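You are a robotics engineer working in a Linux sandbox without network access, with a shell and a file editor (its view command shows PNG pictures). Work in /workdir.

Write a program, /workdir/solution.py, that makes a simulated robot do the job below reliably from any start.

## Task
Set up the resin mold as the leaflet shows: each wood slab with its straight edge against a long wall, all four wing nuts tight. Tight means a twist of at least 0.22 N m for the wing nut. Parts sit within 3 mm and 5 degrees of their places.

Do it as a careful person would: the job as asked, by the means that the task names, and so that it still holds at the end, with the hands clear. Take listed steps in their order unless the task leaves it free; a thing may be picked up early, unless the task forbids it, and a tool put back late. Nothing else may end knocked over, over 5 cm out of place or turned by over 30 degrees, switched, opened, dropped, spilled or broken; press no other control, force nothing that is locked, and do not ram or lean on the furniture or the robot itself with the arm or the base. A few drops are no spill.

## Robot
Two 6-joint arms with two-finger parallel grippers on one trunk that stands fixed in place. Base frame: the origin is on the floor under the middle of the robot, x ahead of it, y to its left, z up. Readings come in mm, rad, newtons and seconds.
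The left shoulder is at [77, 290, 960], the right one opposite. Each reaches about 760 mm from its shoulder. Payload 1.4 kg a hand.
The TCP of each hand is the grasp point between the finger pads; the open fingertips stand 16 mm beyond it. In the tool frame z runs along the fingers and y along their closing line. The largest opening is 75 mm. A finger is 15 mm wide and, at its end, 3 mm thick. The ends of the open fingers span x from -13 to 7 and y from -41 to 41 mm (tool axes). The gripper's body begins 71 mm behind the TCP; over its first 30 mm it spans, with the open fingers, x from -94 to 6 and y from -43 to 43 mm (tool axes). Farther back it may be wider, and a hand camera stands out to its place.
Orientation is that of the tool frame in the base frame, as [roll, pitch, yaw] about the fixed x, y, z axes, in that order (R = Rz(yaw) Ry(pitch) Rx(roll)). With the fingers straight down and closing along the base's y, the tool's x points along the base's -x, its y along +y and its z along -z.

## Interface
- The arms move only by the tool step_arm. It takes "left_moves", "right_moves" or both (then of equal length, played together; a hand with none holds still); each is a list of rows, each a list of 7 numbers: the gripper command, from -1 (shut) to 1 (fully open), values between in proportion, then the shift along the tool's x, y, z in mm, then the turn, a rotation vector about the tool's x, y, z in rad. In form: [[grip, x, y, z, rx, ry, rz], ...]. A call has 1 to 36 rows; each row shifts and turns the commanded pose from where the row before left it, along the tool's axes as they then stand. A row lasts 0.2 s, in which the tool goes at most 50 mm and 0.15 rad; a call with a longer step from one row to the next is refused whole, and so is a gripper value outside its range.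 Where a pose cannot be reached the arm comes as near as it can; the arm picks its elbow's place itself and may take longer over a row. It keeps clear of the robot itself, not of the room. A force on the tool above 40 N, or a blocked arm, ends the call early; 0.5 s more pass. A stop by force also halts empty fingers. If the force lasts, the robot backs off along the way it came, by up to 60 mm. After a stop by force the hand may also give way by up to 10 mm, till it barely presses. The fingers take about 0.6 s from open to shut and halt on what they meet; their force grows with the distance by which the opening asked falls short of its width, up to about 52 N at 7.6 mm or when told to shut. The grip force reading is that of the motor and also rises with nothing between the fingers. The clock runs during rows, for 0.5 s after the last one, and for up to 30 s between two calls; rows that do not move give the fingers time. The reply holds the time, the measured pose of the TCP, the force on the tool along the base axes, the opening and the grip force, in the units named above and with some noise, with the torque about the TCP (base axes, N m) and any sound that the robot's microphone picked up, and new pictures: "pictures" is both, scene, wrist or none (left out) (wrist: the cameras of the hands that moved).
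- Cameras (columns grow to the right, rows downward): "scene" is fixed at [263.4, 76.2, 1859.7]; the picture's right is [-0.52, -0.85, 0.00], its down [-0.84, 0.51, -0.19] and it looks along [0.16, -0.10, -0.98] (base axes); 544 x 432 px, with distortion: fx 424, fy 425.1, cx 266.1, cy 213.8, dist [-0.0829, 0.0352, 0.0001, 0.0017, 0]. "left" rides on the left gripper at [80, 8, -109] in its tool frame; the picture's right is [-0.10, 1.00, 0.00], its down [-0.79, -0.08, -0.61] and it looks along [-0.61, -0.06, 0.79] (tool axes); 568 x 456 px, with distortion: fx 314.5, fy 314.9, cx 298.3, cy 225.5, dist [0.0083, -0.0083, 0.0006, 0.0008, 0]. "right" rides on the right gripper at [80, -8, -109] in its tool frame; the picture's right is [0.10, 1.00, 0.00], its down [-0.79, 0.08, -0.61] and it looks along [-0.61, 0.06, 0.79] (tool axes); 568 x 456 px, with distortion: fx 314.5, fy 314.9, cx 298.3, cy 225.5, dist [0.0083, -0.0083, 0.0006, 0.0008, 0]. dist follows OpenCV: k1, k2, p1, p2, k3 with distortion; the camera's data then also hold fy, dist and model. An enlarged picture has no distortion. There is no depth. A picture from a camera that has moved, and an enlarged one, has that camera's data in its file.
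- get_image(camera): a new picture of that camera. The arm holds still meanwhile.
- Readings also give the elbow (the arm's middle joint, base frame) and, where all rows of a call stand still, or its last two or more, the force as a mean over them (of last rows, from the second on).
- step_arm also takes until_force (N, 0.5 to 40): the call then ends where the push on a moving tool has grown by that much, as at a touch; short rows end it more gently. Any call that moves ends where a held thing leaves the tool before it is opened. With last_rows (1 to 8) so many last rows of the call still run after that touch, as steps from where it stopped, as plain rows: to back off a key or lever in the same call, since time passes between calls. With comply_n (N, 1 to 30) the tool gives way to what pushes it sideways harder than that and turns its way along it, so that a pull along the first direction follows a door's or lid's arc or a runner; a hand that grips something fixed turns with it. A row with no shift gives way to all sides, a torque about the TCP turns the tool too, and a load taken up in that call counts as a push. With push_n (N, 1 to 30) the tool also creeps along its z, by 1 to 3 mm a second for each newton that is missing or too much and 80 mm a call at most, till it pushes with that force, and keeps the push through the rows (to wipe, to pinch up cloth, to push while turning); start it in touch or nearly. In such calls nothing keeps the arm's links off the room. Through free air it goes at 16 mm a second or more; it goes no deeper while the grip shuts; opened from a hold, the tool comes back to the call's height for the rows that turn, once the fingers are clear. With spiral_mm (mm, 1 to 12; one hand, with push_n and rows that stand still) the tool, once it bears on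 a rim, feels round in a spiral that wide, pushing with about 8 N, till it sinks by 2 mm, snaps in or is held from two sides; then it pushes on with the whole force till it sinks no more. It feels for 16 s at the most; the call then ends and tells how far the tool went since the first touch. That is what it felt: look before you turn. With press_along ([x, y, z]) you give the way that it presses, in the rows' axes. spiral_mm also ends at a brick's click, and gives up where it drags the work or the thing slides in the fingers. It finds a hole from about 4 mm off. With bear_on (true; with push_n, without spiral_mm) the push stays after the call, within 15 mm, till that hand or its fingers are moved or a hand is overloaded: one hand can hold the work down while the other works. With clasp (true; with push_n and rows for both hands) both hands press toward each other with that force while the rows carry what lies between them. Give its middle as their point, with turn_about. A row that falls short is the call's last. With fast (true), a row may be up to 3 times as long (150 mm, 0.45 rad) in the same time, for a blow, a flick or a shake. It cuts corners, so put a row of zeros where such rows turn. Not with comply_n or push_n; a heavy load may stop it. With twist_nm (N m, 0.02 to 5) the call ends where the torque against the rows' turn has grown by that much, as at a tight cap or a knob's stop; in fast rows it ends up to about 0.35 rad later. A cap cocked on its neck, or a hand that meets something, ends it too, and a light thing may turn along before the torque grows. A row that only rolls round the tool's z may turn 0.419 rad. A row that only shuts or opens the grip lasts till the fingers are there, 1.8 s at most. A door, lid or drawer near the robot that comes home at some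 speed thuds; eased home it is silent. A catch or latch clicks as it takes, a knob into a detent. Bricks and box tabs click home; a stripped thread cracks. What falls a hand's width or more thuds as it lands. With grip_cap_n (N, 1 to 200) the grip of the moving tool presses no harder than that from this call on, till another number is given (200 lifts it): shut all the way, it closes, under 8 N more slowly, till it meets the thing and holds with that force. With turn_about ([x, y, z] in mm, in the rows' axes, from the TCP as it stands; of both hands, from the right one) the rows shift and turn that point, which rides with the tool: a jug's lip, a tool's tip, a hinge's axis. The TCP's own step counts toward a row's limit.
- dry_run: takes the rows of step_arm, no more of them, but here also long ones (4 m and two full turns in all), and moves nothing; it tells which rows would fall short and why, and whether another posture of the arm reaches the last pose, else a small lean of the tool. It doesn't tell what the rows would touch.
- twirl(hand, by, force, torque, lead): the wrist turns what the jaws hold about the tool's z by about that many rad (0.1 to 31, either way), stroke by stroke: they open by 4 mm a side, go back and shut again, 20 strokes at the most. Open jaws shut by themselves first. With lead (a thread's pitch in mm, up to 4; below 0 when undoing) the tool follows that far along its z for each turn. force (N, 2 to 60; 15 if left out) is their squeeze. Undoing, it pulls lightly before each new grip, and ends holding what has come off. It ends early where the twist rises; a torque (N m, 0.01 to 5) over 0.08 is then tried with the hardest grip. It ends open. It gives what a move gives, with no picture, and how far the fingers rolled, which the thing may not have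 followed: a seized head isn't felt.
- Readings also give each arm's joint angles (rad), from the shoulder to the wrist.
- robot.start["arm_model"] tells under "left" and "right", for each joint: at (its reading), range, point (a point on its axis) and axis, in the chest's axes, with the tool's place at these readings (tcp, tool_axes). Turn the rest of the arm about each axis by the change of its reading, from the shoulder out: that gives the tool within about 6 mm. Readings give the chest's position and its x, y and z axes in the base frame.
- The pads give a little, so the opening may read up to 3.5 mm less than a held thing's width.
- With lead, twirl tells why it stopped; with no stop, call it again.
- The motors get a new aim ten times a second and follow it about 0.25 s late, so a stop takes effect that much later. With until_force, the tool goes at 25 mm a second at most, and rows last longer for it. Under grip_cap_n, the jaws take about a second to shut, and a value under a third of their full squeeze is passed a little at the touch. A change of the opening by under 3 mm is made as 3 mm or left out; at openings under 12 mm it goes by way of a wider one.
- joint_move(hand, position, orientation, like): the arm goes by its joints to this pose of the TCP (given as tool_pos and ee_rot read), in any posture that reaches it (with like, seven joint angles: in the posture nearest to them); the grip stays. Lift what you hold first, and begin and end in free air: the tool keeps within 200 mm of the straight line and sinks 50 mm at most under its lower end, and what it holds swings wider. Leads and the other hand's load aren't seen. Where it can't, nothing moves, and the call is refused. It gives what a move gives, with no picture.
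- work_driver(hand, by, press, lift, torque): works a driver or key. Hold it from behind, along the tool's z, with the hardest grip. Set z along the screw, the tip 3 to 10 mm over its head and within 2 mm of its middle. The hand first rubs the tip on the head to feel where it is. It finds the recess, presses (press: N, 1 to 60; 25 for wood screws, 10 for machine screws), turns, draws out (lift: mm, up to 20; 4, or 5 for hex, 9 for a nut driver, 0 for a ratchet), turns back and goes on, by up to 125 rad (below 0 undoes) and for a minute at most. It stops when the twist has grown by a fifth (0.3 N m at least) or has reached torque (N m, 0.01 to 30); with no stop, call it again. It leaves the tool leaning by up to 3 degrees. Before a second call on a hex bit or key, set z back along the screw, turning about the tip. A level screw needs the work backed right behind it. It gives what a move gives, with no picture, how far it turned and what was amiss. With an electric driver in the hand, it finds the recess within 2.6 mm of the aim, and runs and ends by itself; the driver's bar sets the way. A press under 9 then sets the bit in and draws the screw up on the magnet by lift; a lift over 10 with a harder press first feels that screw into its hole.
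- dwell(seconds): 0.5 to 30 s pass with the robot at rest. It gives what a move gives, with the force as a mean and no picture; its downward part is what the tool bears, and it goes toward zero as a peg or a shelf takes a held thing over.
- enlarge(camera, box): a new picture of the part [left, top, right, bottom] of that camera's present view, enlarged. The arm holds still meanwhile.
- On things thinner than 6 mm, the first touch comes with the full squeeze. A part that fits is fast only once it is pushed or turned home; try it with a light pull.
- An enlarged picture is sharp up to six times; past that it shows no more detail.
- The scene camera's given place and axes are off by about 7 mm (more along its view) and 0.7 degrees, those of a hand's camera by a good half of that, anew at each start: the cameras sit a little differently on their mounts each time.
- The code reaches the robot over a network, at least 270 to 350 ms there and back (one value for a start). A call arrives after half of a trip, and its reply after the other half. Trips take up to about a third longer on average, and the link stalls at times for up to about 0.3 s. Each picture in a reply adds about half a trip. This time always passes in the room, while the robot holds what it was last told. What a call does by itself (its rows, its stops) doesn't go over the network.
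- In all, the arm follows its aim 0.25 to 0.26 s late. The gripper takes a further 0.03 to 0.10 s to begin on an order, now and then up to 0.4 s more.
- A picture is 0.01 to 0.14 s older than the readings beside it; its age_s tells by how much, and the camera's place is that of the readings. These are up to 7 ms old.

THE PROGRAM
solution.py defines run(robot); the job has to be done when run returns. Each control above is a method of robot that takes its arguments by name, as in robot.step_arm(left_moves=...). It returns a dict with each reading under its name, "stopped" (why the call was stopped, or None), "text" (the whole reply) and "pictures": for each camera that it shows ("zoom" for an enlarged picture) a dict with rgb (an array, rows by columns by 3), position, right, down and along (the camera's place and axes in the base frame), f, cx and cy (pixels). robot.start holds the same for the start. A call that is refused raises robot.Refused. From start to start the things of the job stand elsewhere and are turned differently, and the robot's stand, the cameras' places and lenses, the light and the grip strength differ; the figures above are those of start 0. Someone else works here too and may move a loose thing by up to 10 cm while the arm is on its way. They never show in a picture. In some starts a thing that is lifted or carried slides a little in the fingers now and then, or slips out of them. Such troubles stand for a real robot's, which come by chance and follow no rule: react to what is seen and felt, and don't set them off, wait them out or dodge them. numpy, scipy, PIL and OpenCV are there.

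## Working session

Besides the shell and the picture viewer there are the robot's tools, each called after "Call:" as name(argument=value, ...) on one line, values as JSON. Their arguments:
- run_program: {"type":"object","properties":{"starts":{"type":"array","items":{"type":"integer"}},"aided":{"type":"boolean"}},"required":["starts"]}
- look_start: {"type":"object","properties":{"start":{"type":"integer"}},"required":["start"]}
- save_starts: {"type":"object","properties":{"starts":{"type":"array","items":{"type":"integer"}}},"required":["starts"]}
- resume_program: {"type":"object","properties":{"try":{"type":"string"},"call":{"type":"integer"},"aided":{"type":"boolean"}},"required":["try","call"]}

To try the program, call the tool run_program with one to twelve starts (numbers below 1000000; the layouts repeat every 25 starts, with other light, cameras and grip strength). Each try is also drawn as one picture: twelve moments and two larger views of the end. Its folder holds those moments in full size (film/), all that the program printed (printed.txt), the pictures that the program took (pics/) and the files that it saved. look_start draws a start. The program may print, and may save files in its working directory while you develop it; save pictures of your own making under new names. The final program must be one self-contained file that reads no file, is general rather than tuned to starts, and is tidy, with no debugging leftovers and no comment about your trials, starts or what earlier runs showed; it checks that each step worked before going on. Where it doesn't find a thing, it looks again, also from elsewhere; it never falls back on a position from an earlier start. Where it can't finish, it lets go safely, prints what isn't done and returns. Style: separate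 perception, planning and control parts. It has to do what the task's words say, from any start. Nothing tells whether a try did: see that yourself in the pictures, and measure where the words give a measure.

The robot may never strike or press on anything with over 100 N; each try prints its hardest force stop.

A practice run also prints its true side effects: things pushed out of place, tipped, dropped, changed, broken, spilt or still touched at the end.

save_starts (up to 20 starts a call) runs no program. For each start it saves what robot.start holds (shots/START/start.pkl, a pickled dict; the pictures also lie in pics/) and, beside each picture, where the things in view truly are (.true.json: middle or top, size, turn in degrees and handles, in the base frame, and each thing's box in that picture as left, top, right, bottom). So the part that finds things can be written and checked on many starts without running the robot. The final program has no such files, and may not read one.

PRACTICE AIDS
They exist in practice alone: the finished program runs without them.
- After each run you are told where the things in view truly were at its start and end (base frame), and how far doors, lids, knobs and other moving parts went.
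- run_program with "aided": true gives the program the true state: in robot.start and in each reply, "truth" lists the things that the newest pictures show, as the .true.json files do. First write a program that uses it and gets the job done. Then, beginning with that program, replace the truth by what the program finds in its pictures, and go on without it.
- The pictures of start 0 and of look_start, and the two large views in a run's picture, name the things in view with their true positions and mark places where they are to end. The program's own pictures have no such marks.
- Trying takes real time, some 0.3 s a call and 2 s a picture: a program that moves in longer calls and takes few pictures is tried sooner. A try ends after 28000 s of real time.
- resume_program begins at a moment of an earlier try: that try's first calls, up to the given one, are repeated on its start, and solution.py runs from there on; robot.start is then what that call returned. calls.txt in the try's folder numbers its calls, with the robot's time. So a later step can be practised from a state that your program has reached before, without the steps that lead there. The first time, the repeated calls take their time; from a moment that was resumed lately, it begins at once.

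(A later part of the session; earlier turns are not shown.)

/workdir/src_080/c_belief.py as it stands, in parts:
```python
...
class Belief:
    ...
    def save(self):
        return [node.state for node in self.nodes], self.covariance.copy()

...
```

View /workdir/runs/080_start327/film.png

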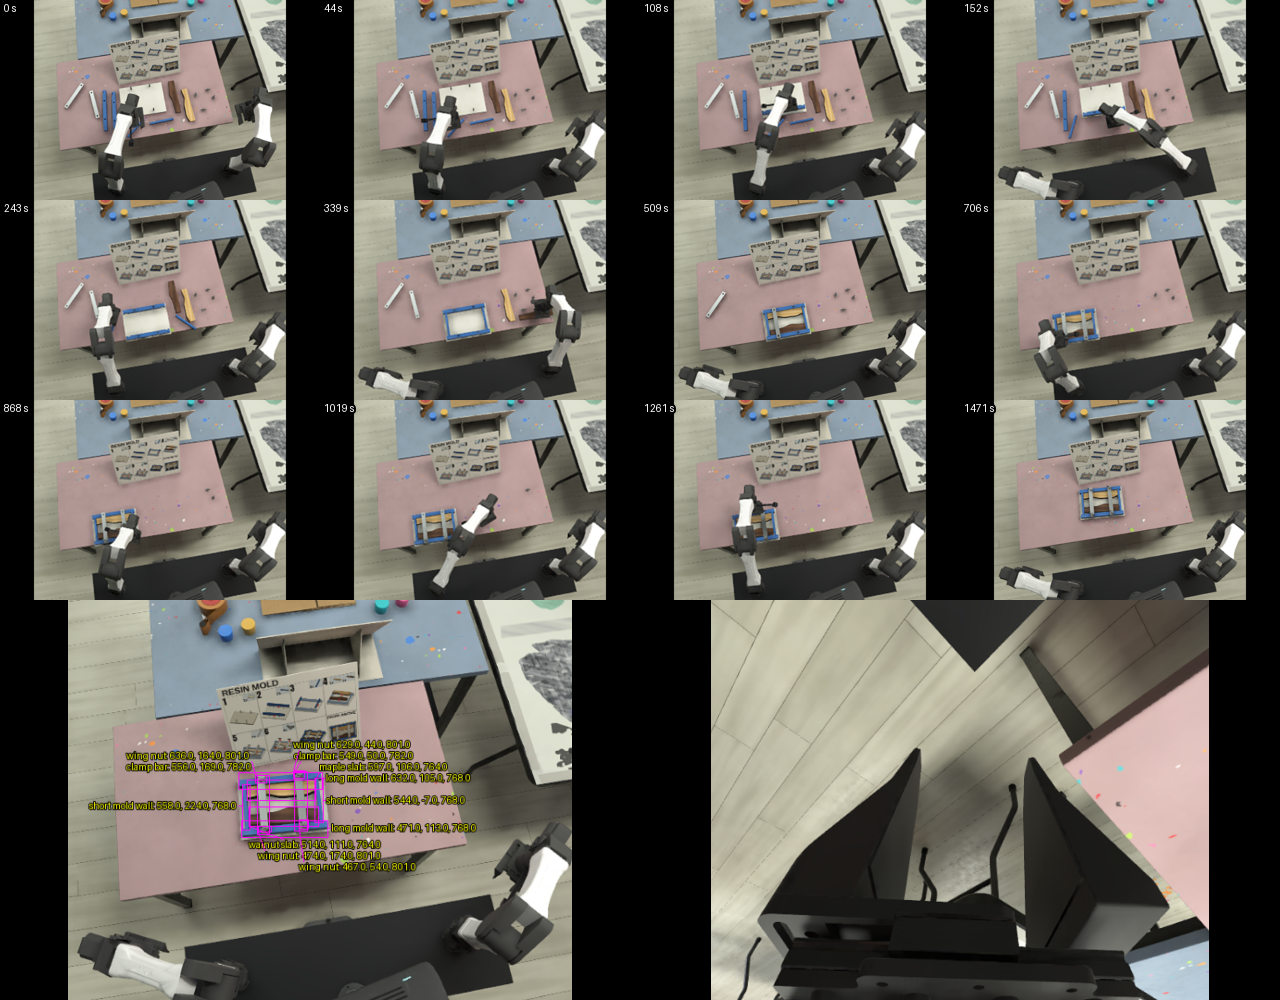

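```bash
cd /workdir; cat src/h_handling.py
```

```text
# ======================================================================================
# Control: looking, taking, carrying and fitting
# ======================================================================================
IN_HAND = spread([1.5, 0.5, 1.5], [0.7, 2.0, 0.7])
CREEP = spread([0.8, 0.1, 0.8], [0.15, 1.0, 0.15])
SLIP = spread([10, 0.5, 6], [1, 8, 1])
PUSHED = on_plane(30, 8)
QUICK = dict(pace=46, turn_pace=0.143)
ROLLING = dict(fast=True, pace=15, turn_pace=0.3)
GENTLE, UNCAPPED = 6, 200  # N; a hard grip would shoot a lying nut away
THREAD_PITCH = 1.25
TIGHT = 0.6  # N m as read: well over the twist that is asked for, with the wrist's friction on top
ROUND_WINGS = 54.0  # the opening at which the fingers pass the wings


class Handler:
    """The skills that the job is made of."""

    def __init__(self, robot):
        self.world = World()
        self.rig = Rig(robot, self.world)
        self.arms, self.base = self.rig.arms, self.world.base

    # ---- looking ----
    def look(self, arm, doubts=None, wide=False, close_up=None):
        """Updates the map from the hand's camera; looks once more if little agrees, as the arm may have swung."""
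        world, doubts = self.world, dict(doubts or {})
        if arm.load is not None:
            world.belief.loosen(arm.load, CREEP)
            doubts[arm.load] = SLIP
        before = world.belief.save()
        for again in (False, True):
            if again:
                world.belief.restore(before)
                self.rig.call("dwell", seconds=0.5)
            sight = self.rig.hand_sight(arm, close_up)
            if not arm.fingers_seen and arm.load is None and arm.opening > 40:
                arm.calibrate_camera(sight)
                before = world.belief.save()
            world.update(sight, doubts, wide)
            log_look(self, arm, sight)
            seen, share = world.agreement()
            if share > 0.6 or seen < 30:
                break
        if share > 0.5 and arm.load is None:
            missing = world.drop_missing(sight)
            if missing: log('  MISSING', [b.shape.name for b in missing])
            world.discover(sight, {body.shape for body in missing})
        return sight

    def survey(self):
        """Parks the arms and searches the scene camera's pictures for what is lost."""
        world, rig = self.world, self.rig
        for arm in self.arms:
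            self.park(arm)
        if world.outline is None:
            world.find_outline(rig.scene_sight())
        area = np.array([(x, y, world.level + 10) for x in range(230, 800, 20) for y in range(-560, 740, 20)])
        sight = rig.scene_sight(area[world.on_table(area) > 25])
        if world.known():
            world.update(sight, {self.base: PUSHED})
            world.drop_missing(sight)
        world.discover(sight)
        world.refine(sight)
        log('survey', 'lost', [b.shape.name for b in world.lost()])
        return sight

    def search(self, shape):
        """Looks for a lost part: with the scene camera, then all over the table with those of the hands."""
        count = len(self.world.lost(shape))
        for body in self.world.lost(shape):
            body.fallen = True
        self.survey()
        for arm in self.arms:
            for tool in lookouts(arm.hand):
                if len(self.world.lost(shape)) < count:
                    return
                arm.order = FULL_OPENING
                self.go_over(arm, tool, 0)
                self.scan(arm, shape)

    def scan(self, arm, shape):
        """Searches what the hand's camera sees for a lost part; for a nut, with a close-up of the likeliest place."""
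        world, sight = self.world, self.look(arm)
        places = world.propose(sight, LYING[NUT][0], perched=False) if shape is NUT else []
        if places:
            sight = self.rig.hand_sight(arm, (world.table.pose @ places[0])[:3, 3], times=5)
        world.discover(sight, [shape], least=0.62)

    def calibrate(self):
        """Looks at the parts from several postures of each arm, which tells how its readings are off."""
        centre = self.base.pose[:3, 3]
        for arm in self.arms:
            for count, (back, aside, height, lean, roll) in enumerate(
                    [(170, 40, 220, 12, 0), (170, 270, 220, 10, 0), (130, 170, 140, 5, 75), (150, 120, 140, 5, -75),
                     (120, 20, 130, 22, 20)]):
                point = centre + [-back, SIDE[arm.name] * aside, height]
                tool = drawn_in(arm.hand, hanging(arm.hand, point, rad(lean), rad(roll)))
                arm.travel([arm.hand.joints_for(tool)], look=True, **QUICK)
                sight = self.look(arm, wide=count < 2)
                if count < 2:
                    self.world.discover(sight)
            self.park(arm)

    # ---- moving ----
    def park(self, arm):
        if not arm.parked:
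            tool = parking_pose(arm.hand, self.rig.scene_camera.pose[:3, 3])
            arm.travel(route(self.world, arm, tool), **QUICK)
            arm.parked = True

    def go_over(self, arm, tool, least):
        """Brings the hand, clear of everything, to at least so many mm over a pose."""
        for other in self.arms:
            if other is not arm:
                self.park(other)
        above = hover(arm.hand, Relief(self.world), arm.points(), tool, least)
        if above is None:
            raise Mishap("there is no room over the place")
        arm.travel(route(self.world, arm, above), look=True, **({} if arm.load else QUICK))

    def rise(self, arm, least=30):
        """Lifts the hand till it is clear of everything, and a load also of what stands beside it."""
        start, relief, margins = arm.pose, Relief(self.world), (24, 12) if arm.load else (12,)
        aboves = [*(hover(arm.hand, relief, arm.points(), start, least, margin) for margin in margins),
                  *(drawn_in(arm.hand, raised(start, height)) for height in (90, 60, 30)), raised(start, 30)]
        above = next(above for above in aboves if above is not None)
        arm.move(raised(start, 0.6 * (above - start)[2, 3]), above, pace=20, look=True)

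    def lower(self, arm, tool, height):
        """Brings the fingertips down from so high over a pose, between things."""
        over = raised(tool, height)
        arm.move(over, pace=20)
        arm.settle(over, 1.5, 3.0, 2)
        log('  over', deg6(arm.miss(over)))
        if norm(arm.miss(over)[:2]) > 7:
            raise Mishap("the fingers did not get over their place")
        arm.move(tool, pace=10, learn=0)
        if arm.miss(tool)[2] < -2.5:
            arm.move(raised(tool, max(-4, arm.miss(tool)[2] / 2)), pace=10, learn=0)
        log('  lower', deg6(arm.miss(tool)))
        if arm.miss(tool)[2] < -5:
            raise Mishap("the fingers did not get down")

    # ---- taking and letting go ----
    def sight_part(self, arm, body, tool, opening):
        """Looks at a part from over a pose of the tool, and returns that pose as the part is then seen."""
        world, shape, expected, arm.order = self.world, body.shape, body.pose, opening
        self.go_over(arm, tool, 40)
        watched, nut = self.base if body.parent is self.base else body, shape.kind is NUT
        world.belief.loosen(watched, on_plane(2, 2))
        sight = self.look(arm, {watched: PUSHED}, close_up=body.pose[:3, 3] if nut else None)
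        least = (0.75 + 0.1 * (shape.kind in SLAB_PLACES)) if body.fallen else 0.68 if nut else 0.5
        maybe_other = shape is LONG_WALL and norm((body.pose - expected)[:3, 3]) > 15  # it may face the other way
        if watched is body and body.parent is not None and (maybe_other or not world.confirms(body, least)):
            world.find_again(sight, body)
        moved = difference(body.pose, expected)
        if body.parent is None or body.shape is not shape or norm(moved[:3]) > 15 or norm(moved[3:]) > 0.3:
            raise Mishap(f"the {shape.name} is not where it was")
        tool = body.pose @ inv(expected) @ tool
        if norm((arm.hand.pose_at(arm.hand.joints_for(tool)) - tool)[:3, 3]) > 1.5:
            raise Mishap(f"the {shape.name} lies beyond the reach of this grasp")
        return tool

    def grip(self, arm, body, grasp, frame):
        """Shuts the fingers on a part that is at the frame."""
        arm.set_opening(0, grip_cap_n=GENTLE if body.shape in LYING[NUT] else UNCAPPED)
        log('  shut', arm.opening, grasp.width, deg6(difference(grasp.tool, pose(DOWN)))[3:])
        if not grasp.spans[0] < arm.opening < grasp.spans[1]:
            raise Mishap(f"the fingers did not close on the {body.shape.name}")
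        local = inv(grasp.tool)
        local = nudged(local, difference(inv(arm.pose) @ frame, local) * [1, 0, 1, 0, 1, 0])
        self.world.attach(body, arm.hand, local, IN_HAND)
        arm.load, body.shape = body, grasp.shape

    def take(self, arm, body, grasp):
        tool = self.sight_part(arm, body, body.pose @ grasp.tool, grasp.opening)
        try:
            self.lower(arm, tool, body.shape.top)
            if body.shape in LYING[NUT] and grasp.exact:
                arm.press([tool], (0, 0, -2.5), pace=4)  # one wing is so low that the fingertips must touch the table
            self.grip(arm, body, grasp, body.pose)
        except Mishap:
            self.world.lose(body, fallen=True)
            raise
        self.rise(arm)
        self.check_load(arm)
        log('  held', deg6(difference(body.state, inv(grasp.tool))))

    def check_load(self, arm, doubts=None):
        if arm.opening < 1.2:
            raise Mishap(f"the {arm.load.shape.name} slipped from the fingers")
        self.look(arm, doubts)

    def let_go(self, arm, opening):
        arm.relax()
        arm.set_opening(opening, grip_cap_n=UNCAPPED)
        arm.load = None

    def set_down(self, arm, place):
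        body = arm.load
        self.go_over(arm, arm.carrying(place), 20)
        self.check_load(arm)
        arm.move(arm.carrying(raised(place, 5)), pace=15)
        for force in (2, 4):
            arm.press([arm.carrying(place)], (0, 0, -force), pace=4)
            if (body.pose - place)[2, 3] < 2.5:
                break
        log('  down', deg6(difference(body.pose, place)))
        frame, nut = body.pose, body.shape.kind is NUT
        self.let_go(arm, 52 if nut else arm.opening + 16)
        self.world.lay(body, frame, 2, 1.5)
        self.rise(arm)
        sight = self.look(arm, {body: on_plane(6, 4)}, close_up=frame[:3, 3] if nut and body.fallen else None)
        if nut and body.parent is not None and not self.world.confirms(body, 0.75):
            self.world.find_again(sight, body)

    def tip_up(self, arm, place):
        """Lets go of a lying nut in a pose from which it comes to rest more upright."""
        nut = arm.load
        self.world.attach(nut, arm.hand, inv(arm.pose) @ nut.upright_pose, 2 * IN_HAND)
        place, nut.shape = place @ nut.shape.upright, NUT
        self.set_down(arm, place)

    def back_off(self, arm, opening):
        self.let_go(arm, opening)
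        arm.move(slid(arm.pose, z=-60), pace=20)

    def hand_over(self, giver, place):
        """Passes a lying part to the other hand, which sets it on the table a quarter turn more upright."""
        body, taker = giver.load, next(arm for arm in self.arms if arm is not giver)
        self.go_over(giver, giver.carrying(place), 0)
        self.check_load(giver)
        grasp = plan_handover(giver, taker)
        if grasp is None:
            raise Mishap(f"the other hand cannot take the {body.shape.name}")
        tool, taker.order = body.upright_pose @ grasp.tool, grasp.opening
        taker.travel(route(self.world, taker, slid(tool, z=-70)))
        try:
            taker.move(slid(tool, z=-35), pace=20)
            taker.move(tool, pace=10, learn=0)
            log('  meet', deg6(taker.miss(tool)), grasp.tool[0, 3])
            self.grip(taker, body, grasp, body.upright_pose)
        except Mishap:
            self.back_off(taker, grasp.opening)
            self.park(taker)
            raise
        self.world.belief.loosen(body, 2 * IN_HAND)
        self.back_off(giver, giver.opening + 10)
        self.park(giver)
        self.put_away(taker)
        if body.shape.righted is None:
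            self.world.lose(body)  # which way round it stands has to be seen anew

    def rake(self, body):
        """Pulls a part that is out of reach nearer."""
        plan = plan_rake(self.world, self.arms, body)
        if plan is None:
            self.world.lose(body, fallen=True)
            raise Mishap(f"the {body.shape.name} is out of reach")
        arm, start, end = plan
        way = (end - start)[:3, 3]
        start = self.sight_part(arm, body, start, 50)
        self.lower(arm, start, body.shape.top)
        arm.press([shifted(start, way * share) for share in np.linspace(0.1, 1, 10)], way / norm(way), pace=12)
        moved = (arm.pose - start)[:3, 3] * [1, 1, 0]
        arm.move(shifted(arm.pose, -way / norm(way) * (6 + body.shape.height)), pace=15, learn=0)
        self.world.lay(body, shifted(body.pose, moved * max(0, 1 - 10 / norm(moved))), 12, 10)
        self.rise(arm, 60)
        self.look(arm, {body: PUSHED})
        log('  raked', moved, body.support)

    def put_away(self, arm):
        """Sets what the hand holds down on the nearest free piece of table."""
        relief, fingers = Relief(self.world), hand_points(round(min(FULL_OPENING, arm.opening + 16)))
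        proud = np.clip(1.5 - apply(inv(arm.load.state), fingers)[:, 2].min(), 0, 8)  # the fingertips may stand out
        places = [raised(place, proud) for place in free_places(self.world, relief, arm.load.shape)]

        def cost(place):
            way = difference(place, arm.load.pose) * np.repeat([0.01, 1], 3)
            return strain(arm.hand, arm.carrying(place)) + norm(way) + 2 * peril(self.world, [place[:3, 3]])[0]

        place = cheapest((cost(place), place) for place in places
                         if relief.clearance(apply(arm.carrying(place), fingers), 4) > 1)
        if place is None:
            raise Mishap(f"there is no place to put the {arm.load.shape.name} down")
        self.set_down(arm, place)

    def shed(self, arm):
        """Lets go, just over the free table, of a part that could not be set down on its underside."""
        body, relief = arm.load, Relief(self.world)
        tools = [place @ grasps(body.shape)[0].tool for place in free_places(self.world, relief, body.shape)]
        tool = cheapest((strain(arm.hand, tool) + norm((tool - arm.pose)[:3, 3]) / 100
                         - min(self.world.on_table([tool[:3, 3]])[0], 120) / 30, tool) for tool in tools)
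        tool = raised(tool, 8 - relief.clearance(apply(tool, arm.points()), 4))
        self.go_over(arm, tool, 20)
        arm.move(tool, pace=10)
        self.let_go(arm, FULL_OPENING)
        self.world.lose(body, fallen=True)
        self.rise(arm, 50)

    def free_hands(self):
        """After a mishap: puts down what is still held, and lifts the hands clear."""
        for arm in self.arms:
            if arm.load is not None:
                arm.set_opening(0)
            if arm.load is not None and arm.opening < 1.2:
                log('  ALERT dropped', arm.load.shape.name, arm.load.pose[:3, 3])
                self.world.lose(arm.load, fallen=True)
                arm.load = None
            if arm.load is not None:
                arm.relax()
                self.rise(arm, 15)
                try:
                    self.put_away(arm)
                finally:
                    if arm.load is not None:
                        self.shed(arm)
            elif not arm.parked:
                self.let_go(arm, min(FULL_OPENING, arm.opening + 8))
                self.rise(arm, 0)

    # ---- fitting ----
    def offset(self, body, local):
        """How a part lies against a place on the base, in the place's axes."""
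        return difference(inv(self.base.pose @ local) @ body.pose, np.eye(4))

    def line_up(self, arm, local, height):
        """Brings what the hand holds to just over a place on the base, by sight."""
        self.go_over(arm, arm.carrying(self.base.pose @ local), height + 12)
        self.world.belief.loosen(self.base, on_plane(1, 0.5))
        self.check_load(arm, {self.base: PUSHED})
        if not self.world.confirms(self.base, 0.5):
            raise Mishap("the base is not where it was")
        for _ in range(4):
            arm.move(arm.carrying(self.base.pose @ raised(local, height)), pace=10, learn=0.5, look=True)
            self.check_load(arm)
            off = self.offset(arm.load, raised(local, height))
            log('  line', deg6(off))
            if norm(off[:2]) < 1.4 and abs(off[2]) < 3 and norm(off[3:]) < 0.012:
                break

    def work_in(self, arm, local, entry, force=2.5):
        """Bears lightly on the rim and circles ever wider till the part sinks in.

        The aim makes up for any drift, and leads a part that goes between others toward its end that has dipped in.
        """
        place, bias = self.base.pose @ raised(local, entry), np.zeros(6)
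        angles = np.linspace(0, 4 * np.pi, 13)
        circling = np.c_[np.cos(angles), np.sin(angles), np.zeros((13, 3)), rad(0.3) * np.sin(1.5 * angles)]
        circling *= np.minimum(1, 3 * np.sin(angles / 4))[:, None]
        for radius in (1.5, 2, 2.5, 3, 3.5, 4, 5):
            twists = bias + radius * circling - [0, 0, 3, 0, 0, 0]
            arm.press([arm.carrying(nudged(place, twist)) for twist in twists], (0, 0, -force))
            off = difference(arm.load.pose, place)
            log('  work', deg6(self.offset(arm.load, raised(local, entry))))
            if off[2] < (-3.5 if arm.load.shape is NUT else -5):
                return True
            bias -= off * [1, 1, 0, 0, 0, 0.5]
            if not arm.load.shape.holes:
                bias[:2] -= np.clip(200 * arm.load.pose[2, 0], -2.5, 2.5) * arm.load.pose[:2, 0]
        return False

    def push_home(self, arm, local):
        body, place = arm.load, self.base.pose @ local
        for force in (2, 5, 8):
            heights = [*np.arange(self.offset(body, local)[2] - 3, 0, -4), 0, 0, 0]
            wiggling = [place @ flat(0, 0, z, 0.006 * (-1) ** i) for i, z in enumerate(heights)]
            arm.press([arm.carrying(frame) for frame in wiggling], (0, 0, -force))
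            log('  home', deg6(self.offset(body, local)))
            if self.offset(body, local)[2] < 2.5:
                return True
        return False

    def insert(self, arm, local, entry):
        """Brings what the hand holds into its place, which it enters from so many mm above."""
        for _ in range(2):
            self.line_up(arm, local, entry + 4)
            if self.work_in(arm, local, entry) and (arm.load.shape is NUT or self.push_home(arm, local)):
                return
            arm.relax()
            self.rise(arm, 10)
        raise Mishap(f"the {arm.load.shape.name} did not go in")

    def leave_mounted(self, arm, local, opening):
        world, body = self.world, arm.load
        self.let_go(arm, opening)
        play = on_plane(2, 1) if body.shape in SLAB_PLACES else on_plane(0.5, 0.3)
        for other in world.mounted():
            world.belief.loosen(other, on_plane(0.25, 0.1))
        world.attach(body, self.base, local, play)
        world.belief.loosen(self.base, on_plane(1.5, 0.5))
        self.rise(arm)
        sight = self.look(arm, {self.base: on_plane(6, 3)} | ({body: 3 * play} if body.shape in SLAB_PLACES else {}))
        log('  mounted', body.shape.name, deg6(self.offset(body, local)), body.seen, body.support, world.facing(sight, body))
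        astray = body.seen > 40 and body.support < 0.35
        if body.shape is LONG_WALL and not astray:
            astray = (world.facing(sight, body) or world.facing(self.survey(), body)) < 0
        if astray:
            world.lose(body, fallen=True)
            raise Mishap(f"the {body.shape.name} is not in its place")

    def nudge(self, slab, x):
        """Pushes a slab against its wall with the shut fingers."""
        plan = plan_nudge(self.world, self.arms, slab, x)
        if plan is None:
            raise Mishap(f"there is no room beside the {slab.shape.name}")
        arm, start, end = plan
        way = (end - start)[:3, 3]
        start = self.sight_part(arm, slab, start, 0)
        self.lower(arm, start, WALL_HEIGHT)
        arm.press([shifted(start, way * share) for share in (0.2, 0.4, 0.6, 0.8, 0.9, 1, 1)], 2.5 * way / norm(way))
        log('  nudge', deg6(arm.miss(shifted(start, way))))
        arm.press([shifted(start, way - 9 * way / norm(way))], pace=8)
        self.world.attach(slab, self.base, slid(SLAB_PLACES[slab.shape], 0, 1, 0), on_plane(2.5, 1.2))
        self.world.belief.loosen(self.base, on_plane(1.5, 0.5))
        self.rise(arm, 50)
        self.look(arm, {slab: on_plane(6, 2)})
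        log('  nudged', deg6(self.offset(slab, SLAB_PLACES[slab.shape])), slab.seen, slab.support)

    def tow(self, goal, slack=6.0):
        """Slides the base over the table to within slack mm of the goal, holding a part that is mounted on it."""
        world, base = self.world, self.base
        plan = plan_tow(world, self.arms, goal)
        if plan is None:
            raise Mishap("the base is out of reach")
        arm, handle, grasp = plan
        self.lower(arm, self.sight_part(arm, handle, handle.pose @ grasp.tool, grasp.opening), handle.shape.top)
        arm.set_opening(0)
        grip, effort = inv(base.pose) @ arm.pose, 3.0 + len(world.mounted()) / 2
        try:
            for _ in range(14):
                start, end = arm.pose, goal @ grip
                way = (end - start)[:3, 3] * [1, 1, 0]
                log('  tow', way[:2], effort, deg6(arm.miss(end))[2:])
                if norm(way) < slack:
                    break
                start, share = raised(start, (end - start)[2, 3]), min(1, 60 / norm(way))
                arm.press([blend(start, end, share * i / 8) for i in range(1, 9)], effort * way / norm(way), pace=15)
                lag = (blend(start, end, share) - arm.pose)[:3, 3] @ way / norm(way)
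                effort = np.clip(effort + 0.12 * lag, 2, 25)
        finally:
            world.lay(base, arm.pose @ inv(grip), 5, 2)
        self.let_go(arm, grasp.width + 10)
        self.rise(arm)
        self.look(arm, {base: PUSHED}, wide=True)
        log('  towed', deg6(difference(base.pose, goal)))

    # ---- screwing ----
    def round_hub(self, nut, yaw):
        """The tool's pose round the hub of a nut that is on its stud, at a yaw in the base's axes."""
        x, y, z = nut.state[:3, 3]
        return self.base.pose @ flat(x, y, max(z, BAR_TOP) + NUT.tip_height + FINGERTIP, yaw) @ pose(DOWN)

    def tool_yaw(self, arm, middle):
        return middle + wrap(yaw_of(inv(self.base.pose) @ arm.pose @ pose(DOWN)) - middle)

    def along_wings(self, nut, middle):
        """The yaw at which a stroke round the middle one starts, with the fingers along the wings."""
        return middle + 0.3 + wrap(yaw_of(nut.state) - middle - 0.3, np.pi)

    def stroke(self, arm, nut, middle):
        """Grips the hub and turns it to a quarter turn past the middle yaw; tells whether the nut came tight."""
        first, last, bearing = self.tool_yaw(arm, middle), middle - np.pi / 2, (0, 0, -1.5)
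        speed = ROLLING if nut.state[2, 3] > BAR_TOP + 1.2 else dict(pace=15, turn_pace=0.14)
        yaws = np.linspace(first, last, 2 + int(abs(first - last) / 0.27))
        arm.press([self.round_hub(nut, yaw) for yaw in yaws[1:]], bearing, opening=0, twist_nm=0.3, **speed)
        if not 10 < arm.opening < 24:
            raise Mishap("the fingers are not on the nut's hub")
        yaw = self.tool_yaw(arm, middle)
        while yaw > last + 0.1 and arm.twist < TIGHT:
            yaw = max(last, yaw - 0.18)
            arm.press([self.round_hub(nut, yaw)], bearing, turn_pace=0.1)
            log('    twist', np.degrees(yaw - self.tool_yaw(arm, middle)), arm.twist * 100)
        turn = self.tool_yaw(arm, middle) - first
        nut.state = nut.state @ flat(0, 0, THREAD_PITCH * turn / (2 * np.pi), turn)
        log('  stroke', nut.state[2, 3] - BAR_TOP, np.degrees(turn), arm.opening, deg6(arm.miss(self.round_hub(nut, yaw)))[:3], arm.twist * 100)
        return arm.twist >= TIGHT

    def screw(self, arm, nut, middle):
        """Runs the nut between the fingers down its stud in half turns, till it is tight."""
        for count in range(30):
            if self.stroke(arm, nut, middle):
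                return
            look, yaws = count % 4 == 0, np.linspace(self.tool_yaw(arm, middle), self.along_wings(nut, middle), 10)
            arm.travel([arm.hand.joints_for(self.round_hub(nut, yaw)) for yaw in yaws[1:]], opening=ROUND_WINGS,
                       look=look, fast=True, pace=20, turn_pace=0.41)
            if look:
                self.watch_nut(arm, nut)
            start = self.round_hub(nut, self.along_wings(nut, middle))
            arm.settle(start, 2.0, 1.5, 2, turn=0.1)
            if norm(arm.miss(start)[:3]) > 6:
                raise Mishap("the fingers did not get back round the nut")
        raise Mishap("the nut does not come tight")

    def watch_nut(self, arm, nut):
        """Sees how the wings of a nut on its stud stand, and how far down it is."""
        world = self.world
        world.belief.loosen(self.base, on_plane(0.5, 0.2))
        sight = self.look(arm, {self.base: on_plane(8, 3)}, close_up=nut.pose[:3, 3])
        world.align_wings(sight, nut)
        world.belief.loosen(nut, spread([0, 0, 0.7], [0, 0, 5]))
        world.refine(sight, (4, 2.5))
        log('  nut seen', nut.state[2, 3] - BAR_TOP, nut.seen, nut.support)
```

```bash
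cd /workdir; cat runs/080_start327/printed.txt; cut -c1-150 runs/080_start327/calls.txt | sed -n 1,20p; ls runs/080_start327/pics | head -20; ls runs/080_start327/film
```

```text
1 3.5 s step_arm
2 6.2 s step_arm
3 6.6 s get_image
4 7.2 s get_image
5 7.7 s enlarge
6 8.3 s enlarge
7 8.8 s enlarge
8 30.9 s step_arm
9 34.9 s step_arm
10 38.7 s step_arm
11 44.3 s step_arm
12 48.2 s step_arm
13 53.4 s step_arm
14 58.3 s step_arm
15 61.9 s step_arm
16 66.7 s step_arm
17 71.9 s step_arm
18 76.8 s step_arm
19 82.6 s step_arm
20 88.1 s step_arm
000_left.json
000_left.png
000_right.json
000_right.png
000_scene.json
000_scene.png
004_scene.json
004_scene.png
005_scene.json
005_scene.png
006_zoom.json
006_zoom.png
007_zoom.json
007_zoom.png
008_zoom.json
008_zoom.png
009_left.json
009_left.png
011_left.json
011_left.png
00_0s.png
01_44s.png
02_108s.png
03_152s.png
04_243s.png
05_339s.png
06_509s.png
07_706s.png
08_868s.png
09_1019s.png
10_1261s.png
11_1471s.png
```

```bash
cd /workdir; ls runs/080_start327/pics/*.png | xargs -n1 basename | tr '\n' ' '; echo; awk '{printf "%s:%s:%s  ", $1,$2,$4}' runs/080_start327/calls.txt | cut -c1-6000; cat dev/t72.py; ls dev
```

```text
000_left.png 000_right.png 000_scene.png 004_scene.png 005_scene.png 006_zoom.png 007_zoom.png 008_zoom.png 009_left.png 011_left.png 012_left.png 014_left.png 016_left.png 019_right.png 020_right.png 022_right.png 023_right.png 025_right.png 028_left.png 035_left.png 036_left.png 038_left.png 045_left.png 046_left.png 051_left.png 053_left.png 059_left.png 062_right.png 067_right.png 068_right.png 074_right.png 077_left.png 089_left.png 090_left.png 096_left.png 097_left.png 099_left.png 105_left.png 106_left.png 113_left.png 114_left.png 116_left.png 117_left.png 122_left.png 125_right.png 130_right.png 131_right.png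 132_right.png 138_right.png 139_right.png 144_right.png 146_right.png 151_right.png 152_right.png 157_right.png 158_right.png 159_right.png 160_right.png 161_right.png 163_right.png 168_right.png 170_left.png 176_left.png 178_right.png 183_right.png 184_right.png 185_right.png 186_right.png 192_right.png 194_left.png 200_left.png 201_left.png 205_left.png 206_left.png 207_left.png 208_left.png 210_left.png 211_left.png 217_left.png 218_left.png 220_left.png 224_left.png 226_scene.png 227_zoom.png 228_zoom.png 229_zoom.png 230_left.png 237_left.png 238_left.png 243_left.png 244_left.png 245_left.png 246_left.png 247_left.png 252_left.png 254_left.png 264_left.png 267_right.png 268_zoom.png 272_right.png 273_right.png 278_right.png 281_left.png 282_zoom.png 286_left.png 288_left.png 289_left.png 293_left.png 294_zoom.png 302_left.png 304_zoom.png 314_left.png 315_zoom.png 331_left.png 333_zoom.png 335_right.png 336_zoom.png 340_right.png 341_right.png 346_right.png 349_left.png 350_zoom.png 354_left.png 355_left.png 356_left.png 357_left.png 358_left.png 361_left.png 362_zoom.png 373_left.png 374_zoom.png 383_left.png 384_zoom.png 397_left.png 398_zoom.png 400_right.png 401_zoom.png 407_right.png 408_right.png 413_right.png 415_left.png 417_zoom.png 421_left.png 422_left.png 423_left.png 426_left.png 427_zoom.png 438_left.png 439_zoom.png 449_left.png 450_zoom.png 463_left.png 465_zoom.png 467_right.png 468_zoom.png 474_right.png 475_right.png 480_right.png 482_left.png 483_zoom.png 489_left.png 490_left.png 492_left.png 493_left.png 494_left.png 495_left.png 500_left.png 501_zoom.png 510_left.png 511_zoom.png 519_left.png 520_zoom.png 533_left.png 534_zoom.png 535_left.png 547_left.png 550_left.png 
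1:3.5:step_arm  2:6.2:step_arm  3:6.6:get_image  4:7.2:get_image  5:7.7:enlarge  6:8.3:enlarge  7:8.8:enlarge  8:30.9:step_arm  9:34.9:step_arm  10:38.7:step_arm  11:44.3:step_arm  12:48.2:step_arm  13:53.4:step_arm  14:58.3:step_arm  15:61.9:step_arm  16:66.7:step_arm  17:71.9:step_arm  18:76.8:step_arm  19:82.6:step_arm  20:88.1:step_arm  21:90.0:step_arm  22:91.4:step_arm  23:93.5:step_arm  24:94.8:step_arm  25:96.9:step_arm  26:101.9:step_arm  27:104.2:step_arm  28:108.0:step_arm  29:111.4:step_arm  30:112.5:step_arm  31:113.8:step_arm  32:115.6:step_arm  33:120.2:step_arm  34:122.3:step_arm  35:124.5:step_arm  36:125.8:step_arm  37:127.7:step_arm  38:131.2:step_arm  39:133.3:step_arm  40:134.8:step_arm  41:135.9:step_arm  42:137.2:step_arm  43:139.1:step_arm  44:143.5:step_arm  45:148.5:step_arm  46:150.2:step_arm  47:152.3:step_arm  48:153.6:step_arm  49:155.5:step_arm  50:159.2:step_arm  51:161.3:step_arm  52:162.8:step_arm  53:163.8:step_arm  54:165.1:step_arm  55:166.9:step_arm  56:171.4:step_arm  57:177.5:step_arm  58:179.3:step_arm  59:181.2:step_arm  60:182.5:step_arm  61:185.9:step_arm  62:188.5:step_arm  63:190.9:step_arm  64:193.4:step_arm  65:194.9:step_arm  66:196.2:step_arm  67:198.1:step_arm  68:203.4:step_arm  69:205.1:step_arm  70:206.6:step_arm  71:208.6:step_arm  72:209.9:step_arm  73:211.8:step_arm  74:216.8:step_arm  75:218.9:step_arm  76:222.7:step_arm  77:226.0:step_arm  78:227.0:step_arm  79:228.6:step_arm  80:230.6:step_arm  81:243.4:step_arm  82:245.5:step_arm  83:247.0:step_arm  84:248.5:step_arm  85:250.5:step_arm  86:251.8:step_arm  87:253.7:step_arm  88:256.4:step_arm  89:258.4:step_arm  90:260.1:step_arm  91:263.9:step_arm  92:266.2:step_arm  93:267.2:step_arm  94:268.5:step_arm  95:270.4:step_arm  96:274.7:step_arm  97:278.4:step_arm  98:281.6:step_arm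  99:283.7:step_arm  100:285.0:step_arm  101:286.9:step_arm  102:290.7:step_arm  103:293.0:step_arm  104:296.8:step_arm  105:298.8:step_arm  106:299.9:step_arm  107:301.5:step_arm  108:303.4:step_arm  109:308.8:step_arm  110:310.8:step_arm  111:312.3:step_arm  112:314.1:step_arm  113:316.0:step_arm  114:317.9:step_arm  115:323.4:step_arm  116:325.8:step_arm  117:327.6:step_arm  118:328.7:step_arm  119:330.0:step_arm  120:331.9:step_arm  121:339.0:step_arm  122:341.0:step_arm  123:342.7:step_arm  124:344.7:step_arm  125:346.6:step_arm  126:352.6:step_arm  127:354.5:step_arm  128:356.3:step_arm  129:358.2:step_arm  130:359.9:step_arm  131:363.8:step_arm  132:366.0:step_arm  133:367.1:step_arm  134:368.7:step_arm  135:370.6:step_arm  136:376.4:step_arm  137:381.5:step_arm  138:383.3:step_arm  139:385.3:step_arm  140:387.6:step_arm  141:389.4:step_arm  142:391.7:step_arm  143:398.6:step_arm  144:402.5:step_arm  145:404.5:step_arm  146:406.1:step_arm  147:407.9:step_arm  148:409.9:step_arm  149:415.6:step_arm  150:417.6:step_arm  151:419.5:step_arm  152:423.3:step_arm  153:425.4:step_arm  154:426.4:step_arm  155:427.7:step_arm  156:429.6:step_arm  157:436.2:step_arm  158:441.6:step_arm  159:443.4:step_arm  160:445.4:step_arm  161:447.7:step_arm  162:449.4:step_arm  163:451.5:step_arm  164:457.2:step_arm  165:459.1:step_arm  166:460.8:step_arm  167:462.1:step_arm  168:464.1:step_arm  169:468.8:step_arm  170:471.4:step_arm  171:473.2:step_arm  172:475.0:step_arm  173:476.9:step_arm  174:480.7:step_arm  175:484.2:step_arm  176:486.5:step_arm  177:487.5:step_arm  178:489.1:step_arm  179:491.1:step_arm  180:496.0:step_arm  181:497.9:dwell  182:498.2:get_image  183:501.2:step_arm  184:502.5:step_arm  185:504.2:step_arm  186:508.6:step_arm  187:509.0:get_image  188:509.5:enlarge  189:510.1:enlarge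  190:510.6:enlarge  191:518.8:step_arm  192:520.7:step_arm  193:522.2:step_arm  194:523.7:step_arm  195:525.5:step_arm  196:531.1:step_arm  197:533.0:step_arm  198:535.3:step_arm  199:539.6:step_arm  200:541.6:step_arm  201:543.3:step_arm  202:544.6:step_arm  203:546.5:step_arm  204:551.8:step_arm  205:554.1:step_arm  206:556.0:step_arm  207:557.8:step_arm  208:561.8:step_arm  209:563.9:step_arm  210:564.9:step_arm  211:566.5:step_arm  212:568.4:step_arm  213:572.0:step_arm  214:574.2:step_arm  215:575.9:step_arm  216:577.1:step_arm  217:580.0:step_arm  218:582.5:step_arm  219:585.0:step_arm  220:587.5:step_arm  221:588.8:step_arm  222:590.1:step_arm  223:592.0:step_arm  224:601.3:step_arm  225:606.0:step_arm  226:606.5:enlarge  227:608.5:step_arm  228:610.1:step_arm  229:611.6:step_arm  230:613.5:step_arm  231:617.1:step_arm  232:619.1:step_arm  233:620.5:step_arm  234:621.8:step_arm  235:623.2:step_arm  236:625.1:step_arm  237:633.9:step_arm  238:640.9:step_arm  239:641.4:enlarge  240:643.4:step_arm  241:645.2:step_arm  242:646.7:step_arm  243:648.7:step_arm  244:657.6:step_arm  245:659.5:step_arm  246:661.5:step_arm  247:665.4:step_arm  248:669.3:step_arm  249:673.0:step_arm  250:673.5:enlarge  251:678.5:step_arm  252:682.2:step_arm  253:686.5:step_arm  254:690.2:step_arm  255:694.6:step_arm  256:698.3:step_arm  257:702.6:step_arm  258:706.3:step_arm  259:706.8:enlarge  260:709.0:step_arm  261:713.5:step_arm  262:717.4:step_arm  263:721.6:step_arm  264:725.5:step_arm  265:727.0:step_arm  266:731.1:step_arm  267:734.8:step_arm  268:739.3:step_arm  269:742.9:step_arm  270:743.5:enlarge  271:750.0:step_arm  272:754.0:step_arm  273:758.2:step_arm  274:761.9:step_arm  275:766.2:step_arm  276:769.9:step_arm  277:772.1:step_arm  278:773.4:step_arm  279:774.8:step_arm  280:776.0:step_arm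  281:777.3:step_arm  282:778.6:step_arm  283:779.7:step_arm  284:781.2:step_arm  285:783.1:step_arm  286:783.6:enlarge  287:793.1:step_arm  288:797.1:step_arm  289:797.7:enlarge  290:799.6:step_arm  291:801.5:step_arm  292:803.0:step_arm  293:805.0:step_arm  294:809.1:step_arm  295:810.8:step_arm  296:812.5:step_arm  297:813.5:step_arm  298:814.8:step_arm  299:816.7:step_arm  300:824.9:step_arm  301:829.9:step_arm  302:830.4:enlarge  303:832.4:step_arm  304:834.1:step_arm  305:836.1:step_arm  306:838.0:step_arm  307:843.3:step_arm  308:845.4:ste
exec(open('/workdir/dev/cp.py').read())
import sys,time
class Stop(BaseException): pass
def log_look(*a): pass
def log(*a):
    if 'ends' in str(a[0]) or 'ALERT' in str(a[0]): print(run,REC.n,*['%.1f'%x if isinstance(x,float) else x for x in a],flush=True)
class T2(Tape):
    def __getattr__(s,name):
        def f(**k):
            s.i+=1
            if s.i>=len(s.c) or s.c[s.i][0]!=name or set(s.c[s.i][1])!=set(k) or s.c[s.i][1].get('pictures')!=k.get('pictures'): raise Stop()
            return decode(s.c[s.i][2])
        return f
Tape=T2
for run in sys.argv[2:]:
    for cp in sys.argv[1].split(','):
        if not os.path.exists('/workdir/runs/%s/cp_%s.pkl'%(run,cp)): continue
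        try:
            first=int(open('/workdir/runs/%s/log.txt'%run).readline().split()[0]);J=replay(run,cp,first);n0=REC.n;J.persist(list(J.steps())[int(cp)][1]);print(run,cp,'done',n0,REC.n,flush=True)
        except Stop: print(run,cp,'diverged',n0,REC.n,flush=True)
        except Exception as e: print(run,cp,'error',repr(e))
_res.py
ba.py
calib.pkl
calib2.pkl
chk_map.py
core.py
cp.py
cueA.pkl
cueB.pkl
data.py
dbg.py
dist.py
draw.py
e1.py
e2.py
e3.py
e4.py
ed.py
final.py
final_048.py
final_054.py
final_058.py
final_065.py
final_069.py
final_071.py
final_079.py
final_080.py
flip.py
full.py
kin0.py
lib0.py
maps.pkl
maps2.pkl
meas0.py
meas1.py
mk.py
mon.py
mont.py
nl.sh
nutbench.py
nutset.py
res.sh
score.py
sil.pkl
sim.py
sum.sh
t1.py
t10.py
t11.py
t12.py
t13.py
t14.py
t15.py
t16.py
t17.py
t18.py
t19.py
t2.py
t3.py
t4.py
t41.py
t42.py
t43.py
t44.py
t45.py
t46.py
t47.py
t48.py
t49.py
t5.py
t50.py
t51.py
t52.py
t53.py
t54.py
t55.py
t56.py
t57.py
t6.py
t60.py
t61.py
t62.py
t63.py
t64.py
t64_old.py
t64b.py
t65.py
t66.py
t67.py
t68.py
t7.py
t70.py
t71.py
t72.py
t73.py
t74.py
t8.py
t9.py
t9b.py
v.sh
wingfit.py
works.py
works2.py
x1.py
x10.py
x11.py
x12.py
x13.py
x14.py
x15.py
x16.py
x17.py
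x18.py
x19.py
x2.py
x20.py
x21.py
x22.py
x3.py
x4.py
x5.py
x6.py
x7.py
x8.py
x9.py
```

```bash
cd /workdir; cat > /tmp/m.py <<'E'
import sys
from PIL import Image, ImageDraw
d=sys.argv[1]; names=sys.argv[3:]
W,H=426,342
cols=4; rows=(len(names)+cols-1)//cols
im=Image.new('RGB',(W*cols,H*rows))
for i,n in enumerate(names):
    p=Image.open(f'{d}/pics/{n}.png').convert('RGB').resize((W,H))
    ImageDraw.Draw(p).text((4,4),n,fill=(255,255,0))
    im.paste(p,(W*(i%cols),H*(i//cols)))
im.save(sys.argv[2])
E
python /tmp/m.py runs/080_start327 /tmp/a.png 163_right 168_right 170_left 176_left 178_right 186_right 192_right 194_left 200_left 201_left 205_left 206_left 207_left 208_left 210_left 211_left
python /tmp/m.py runs/080_start327 /tmp/b.png 217_left 218_left 220_left 224_left 226_scene 227_zoom 230_left 237_left 238_left 243_left 247_left 252_left 254_left 264_left 281_left 550_left
```

```text
(no output)
```

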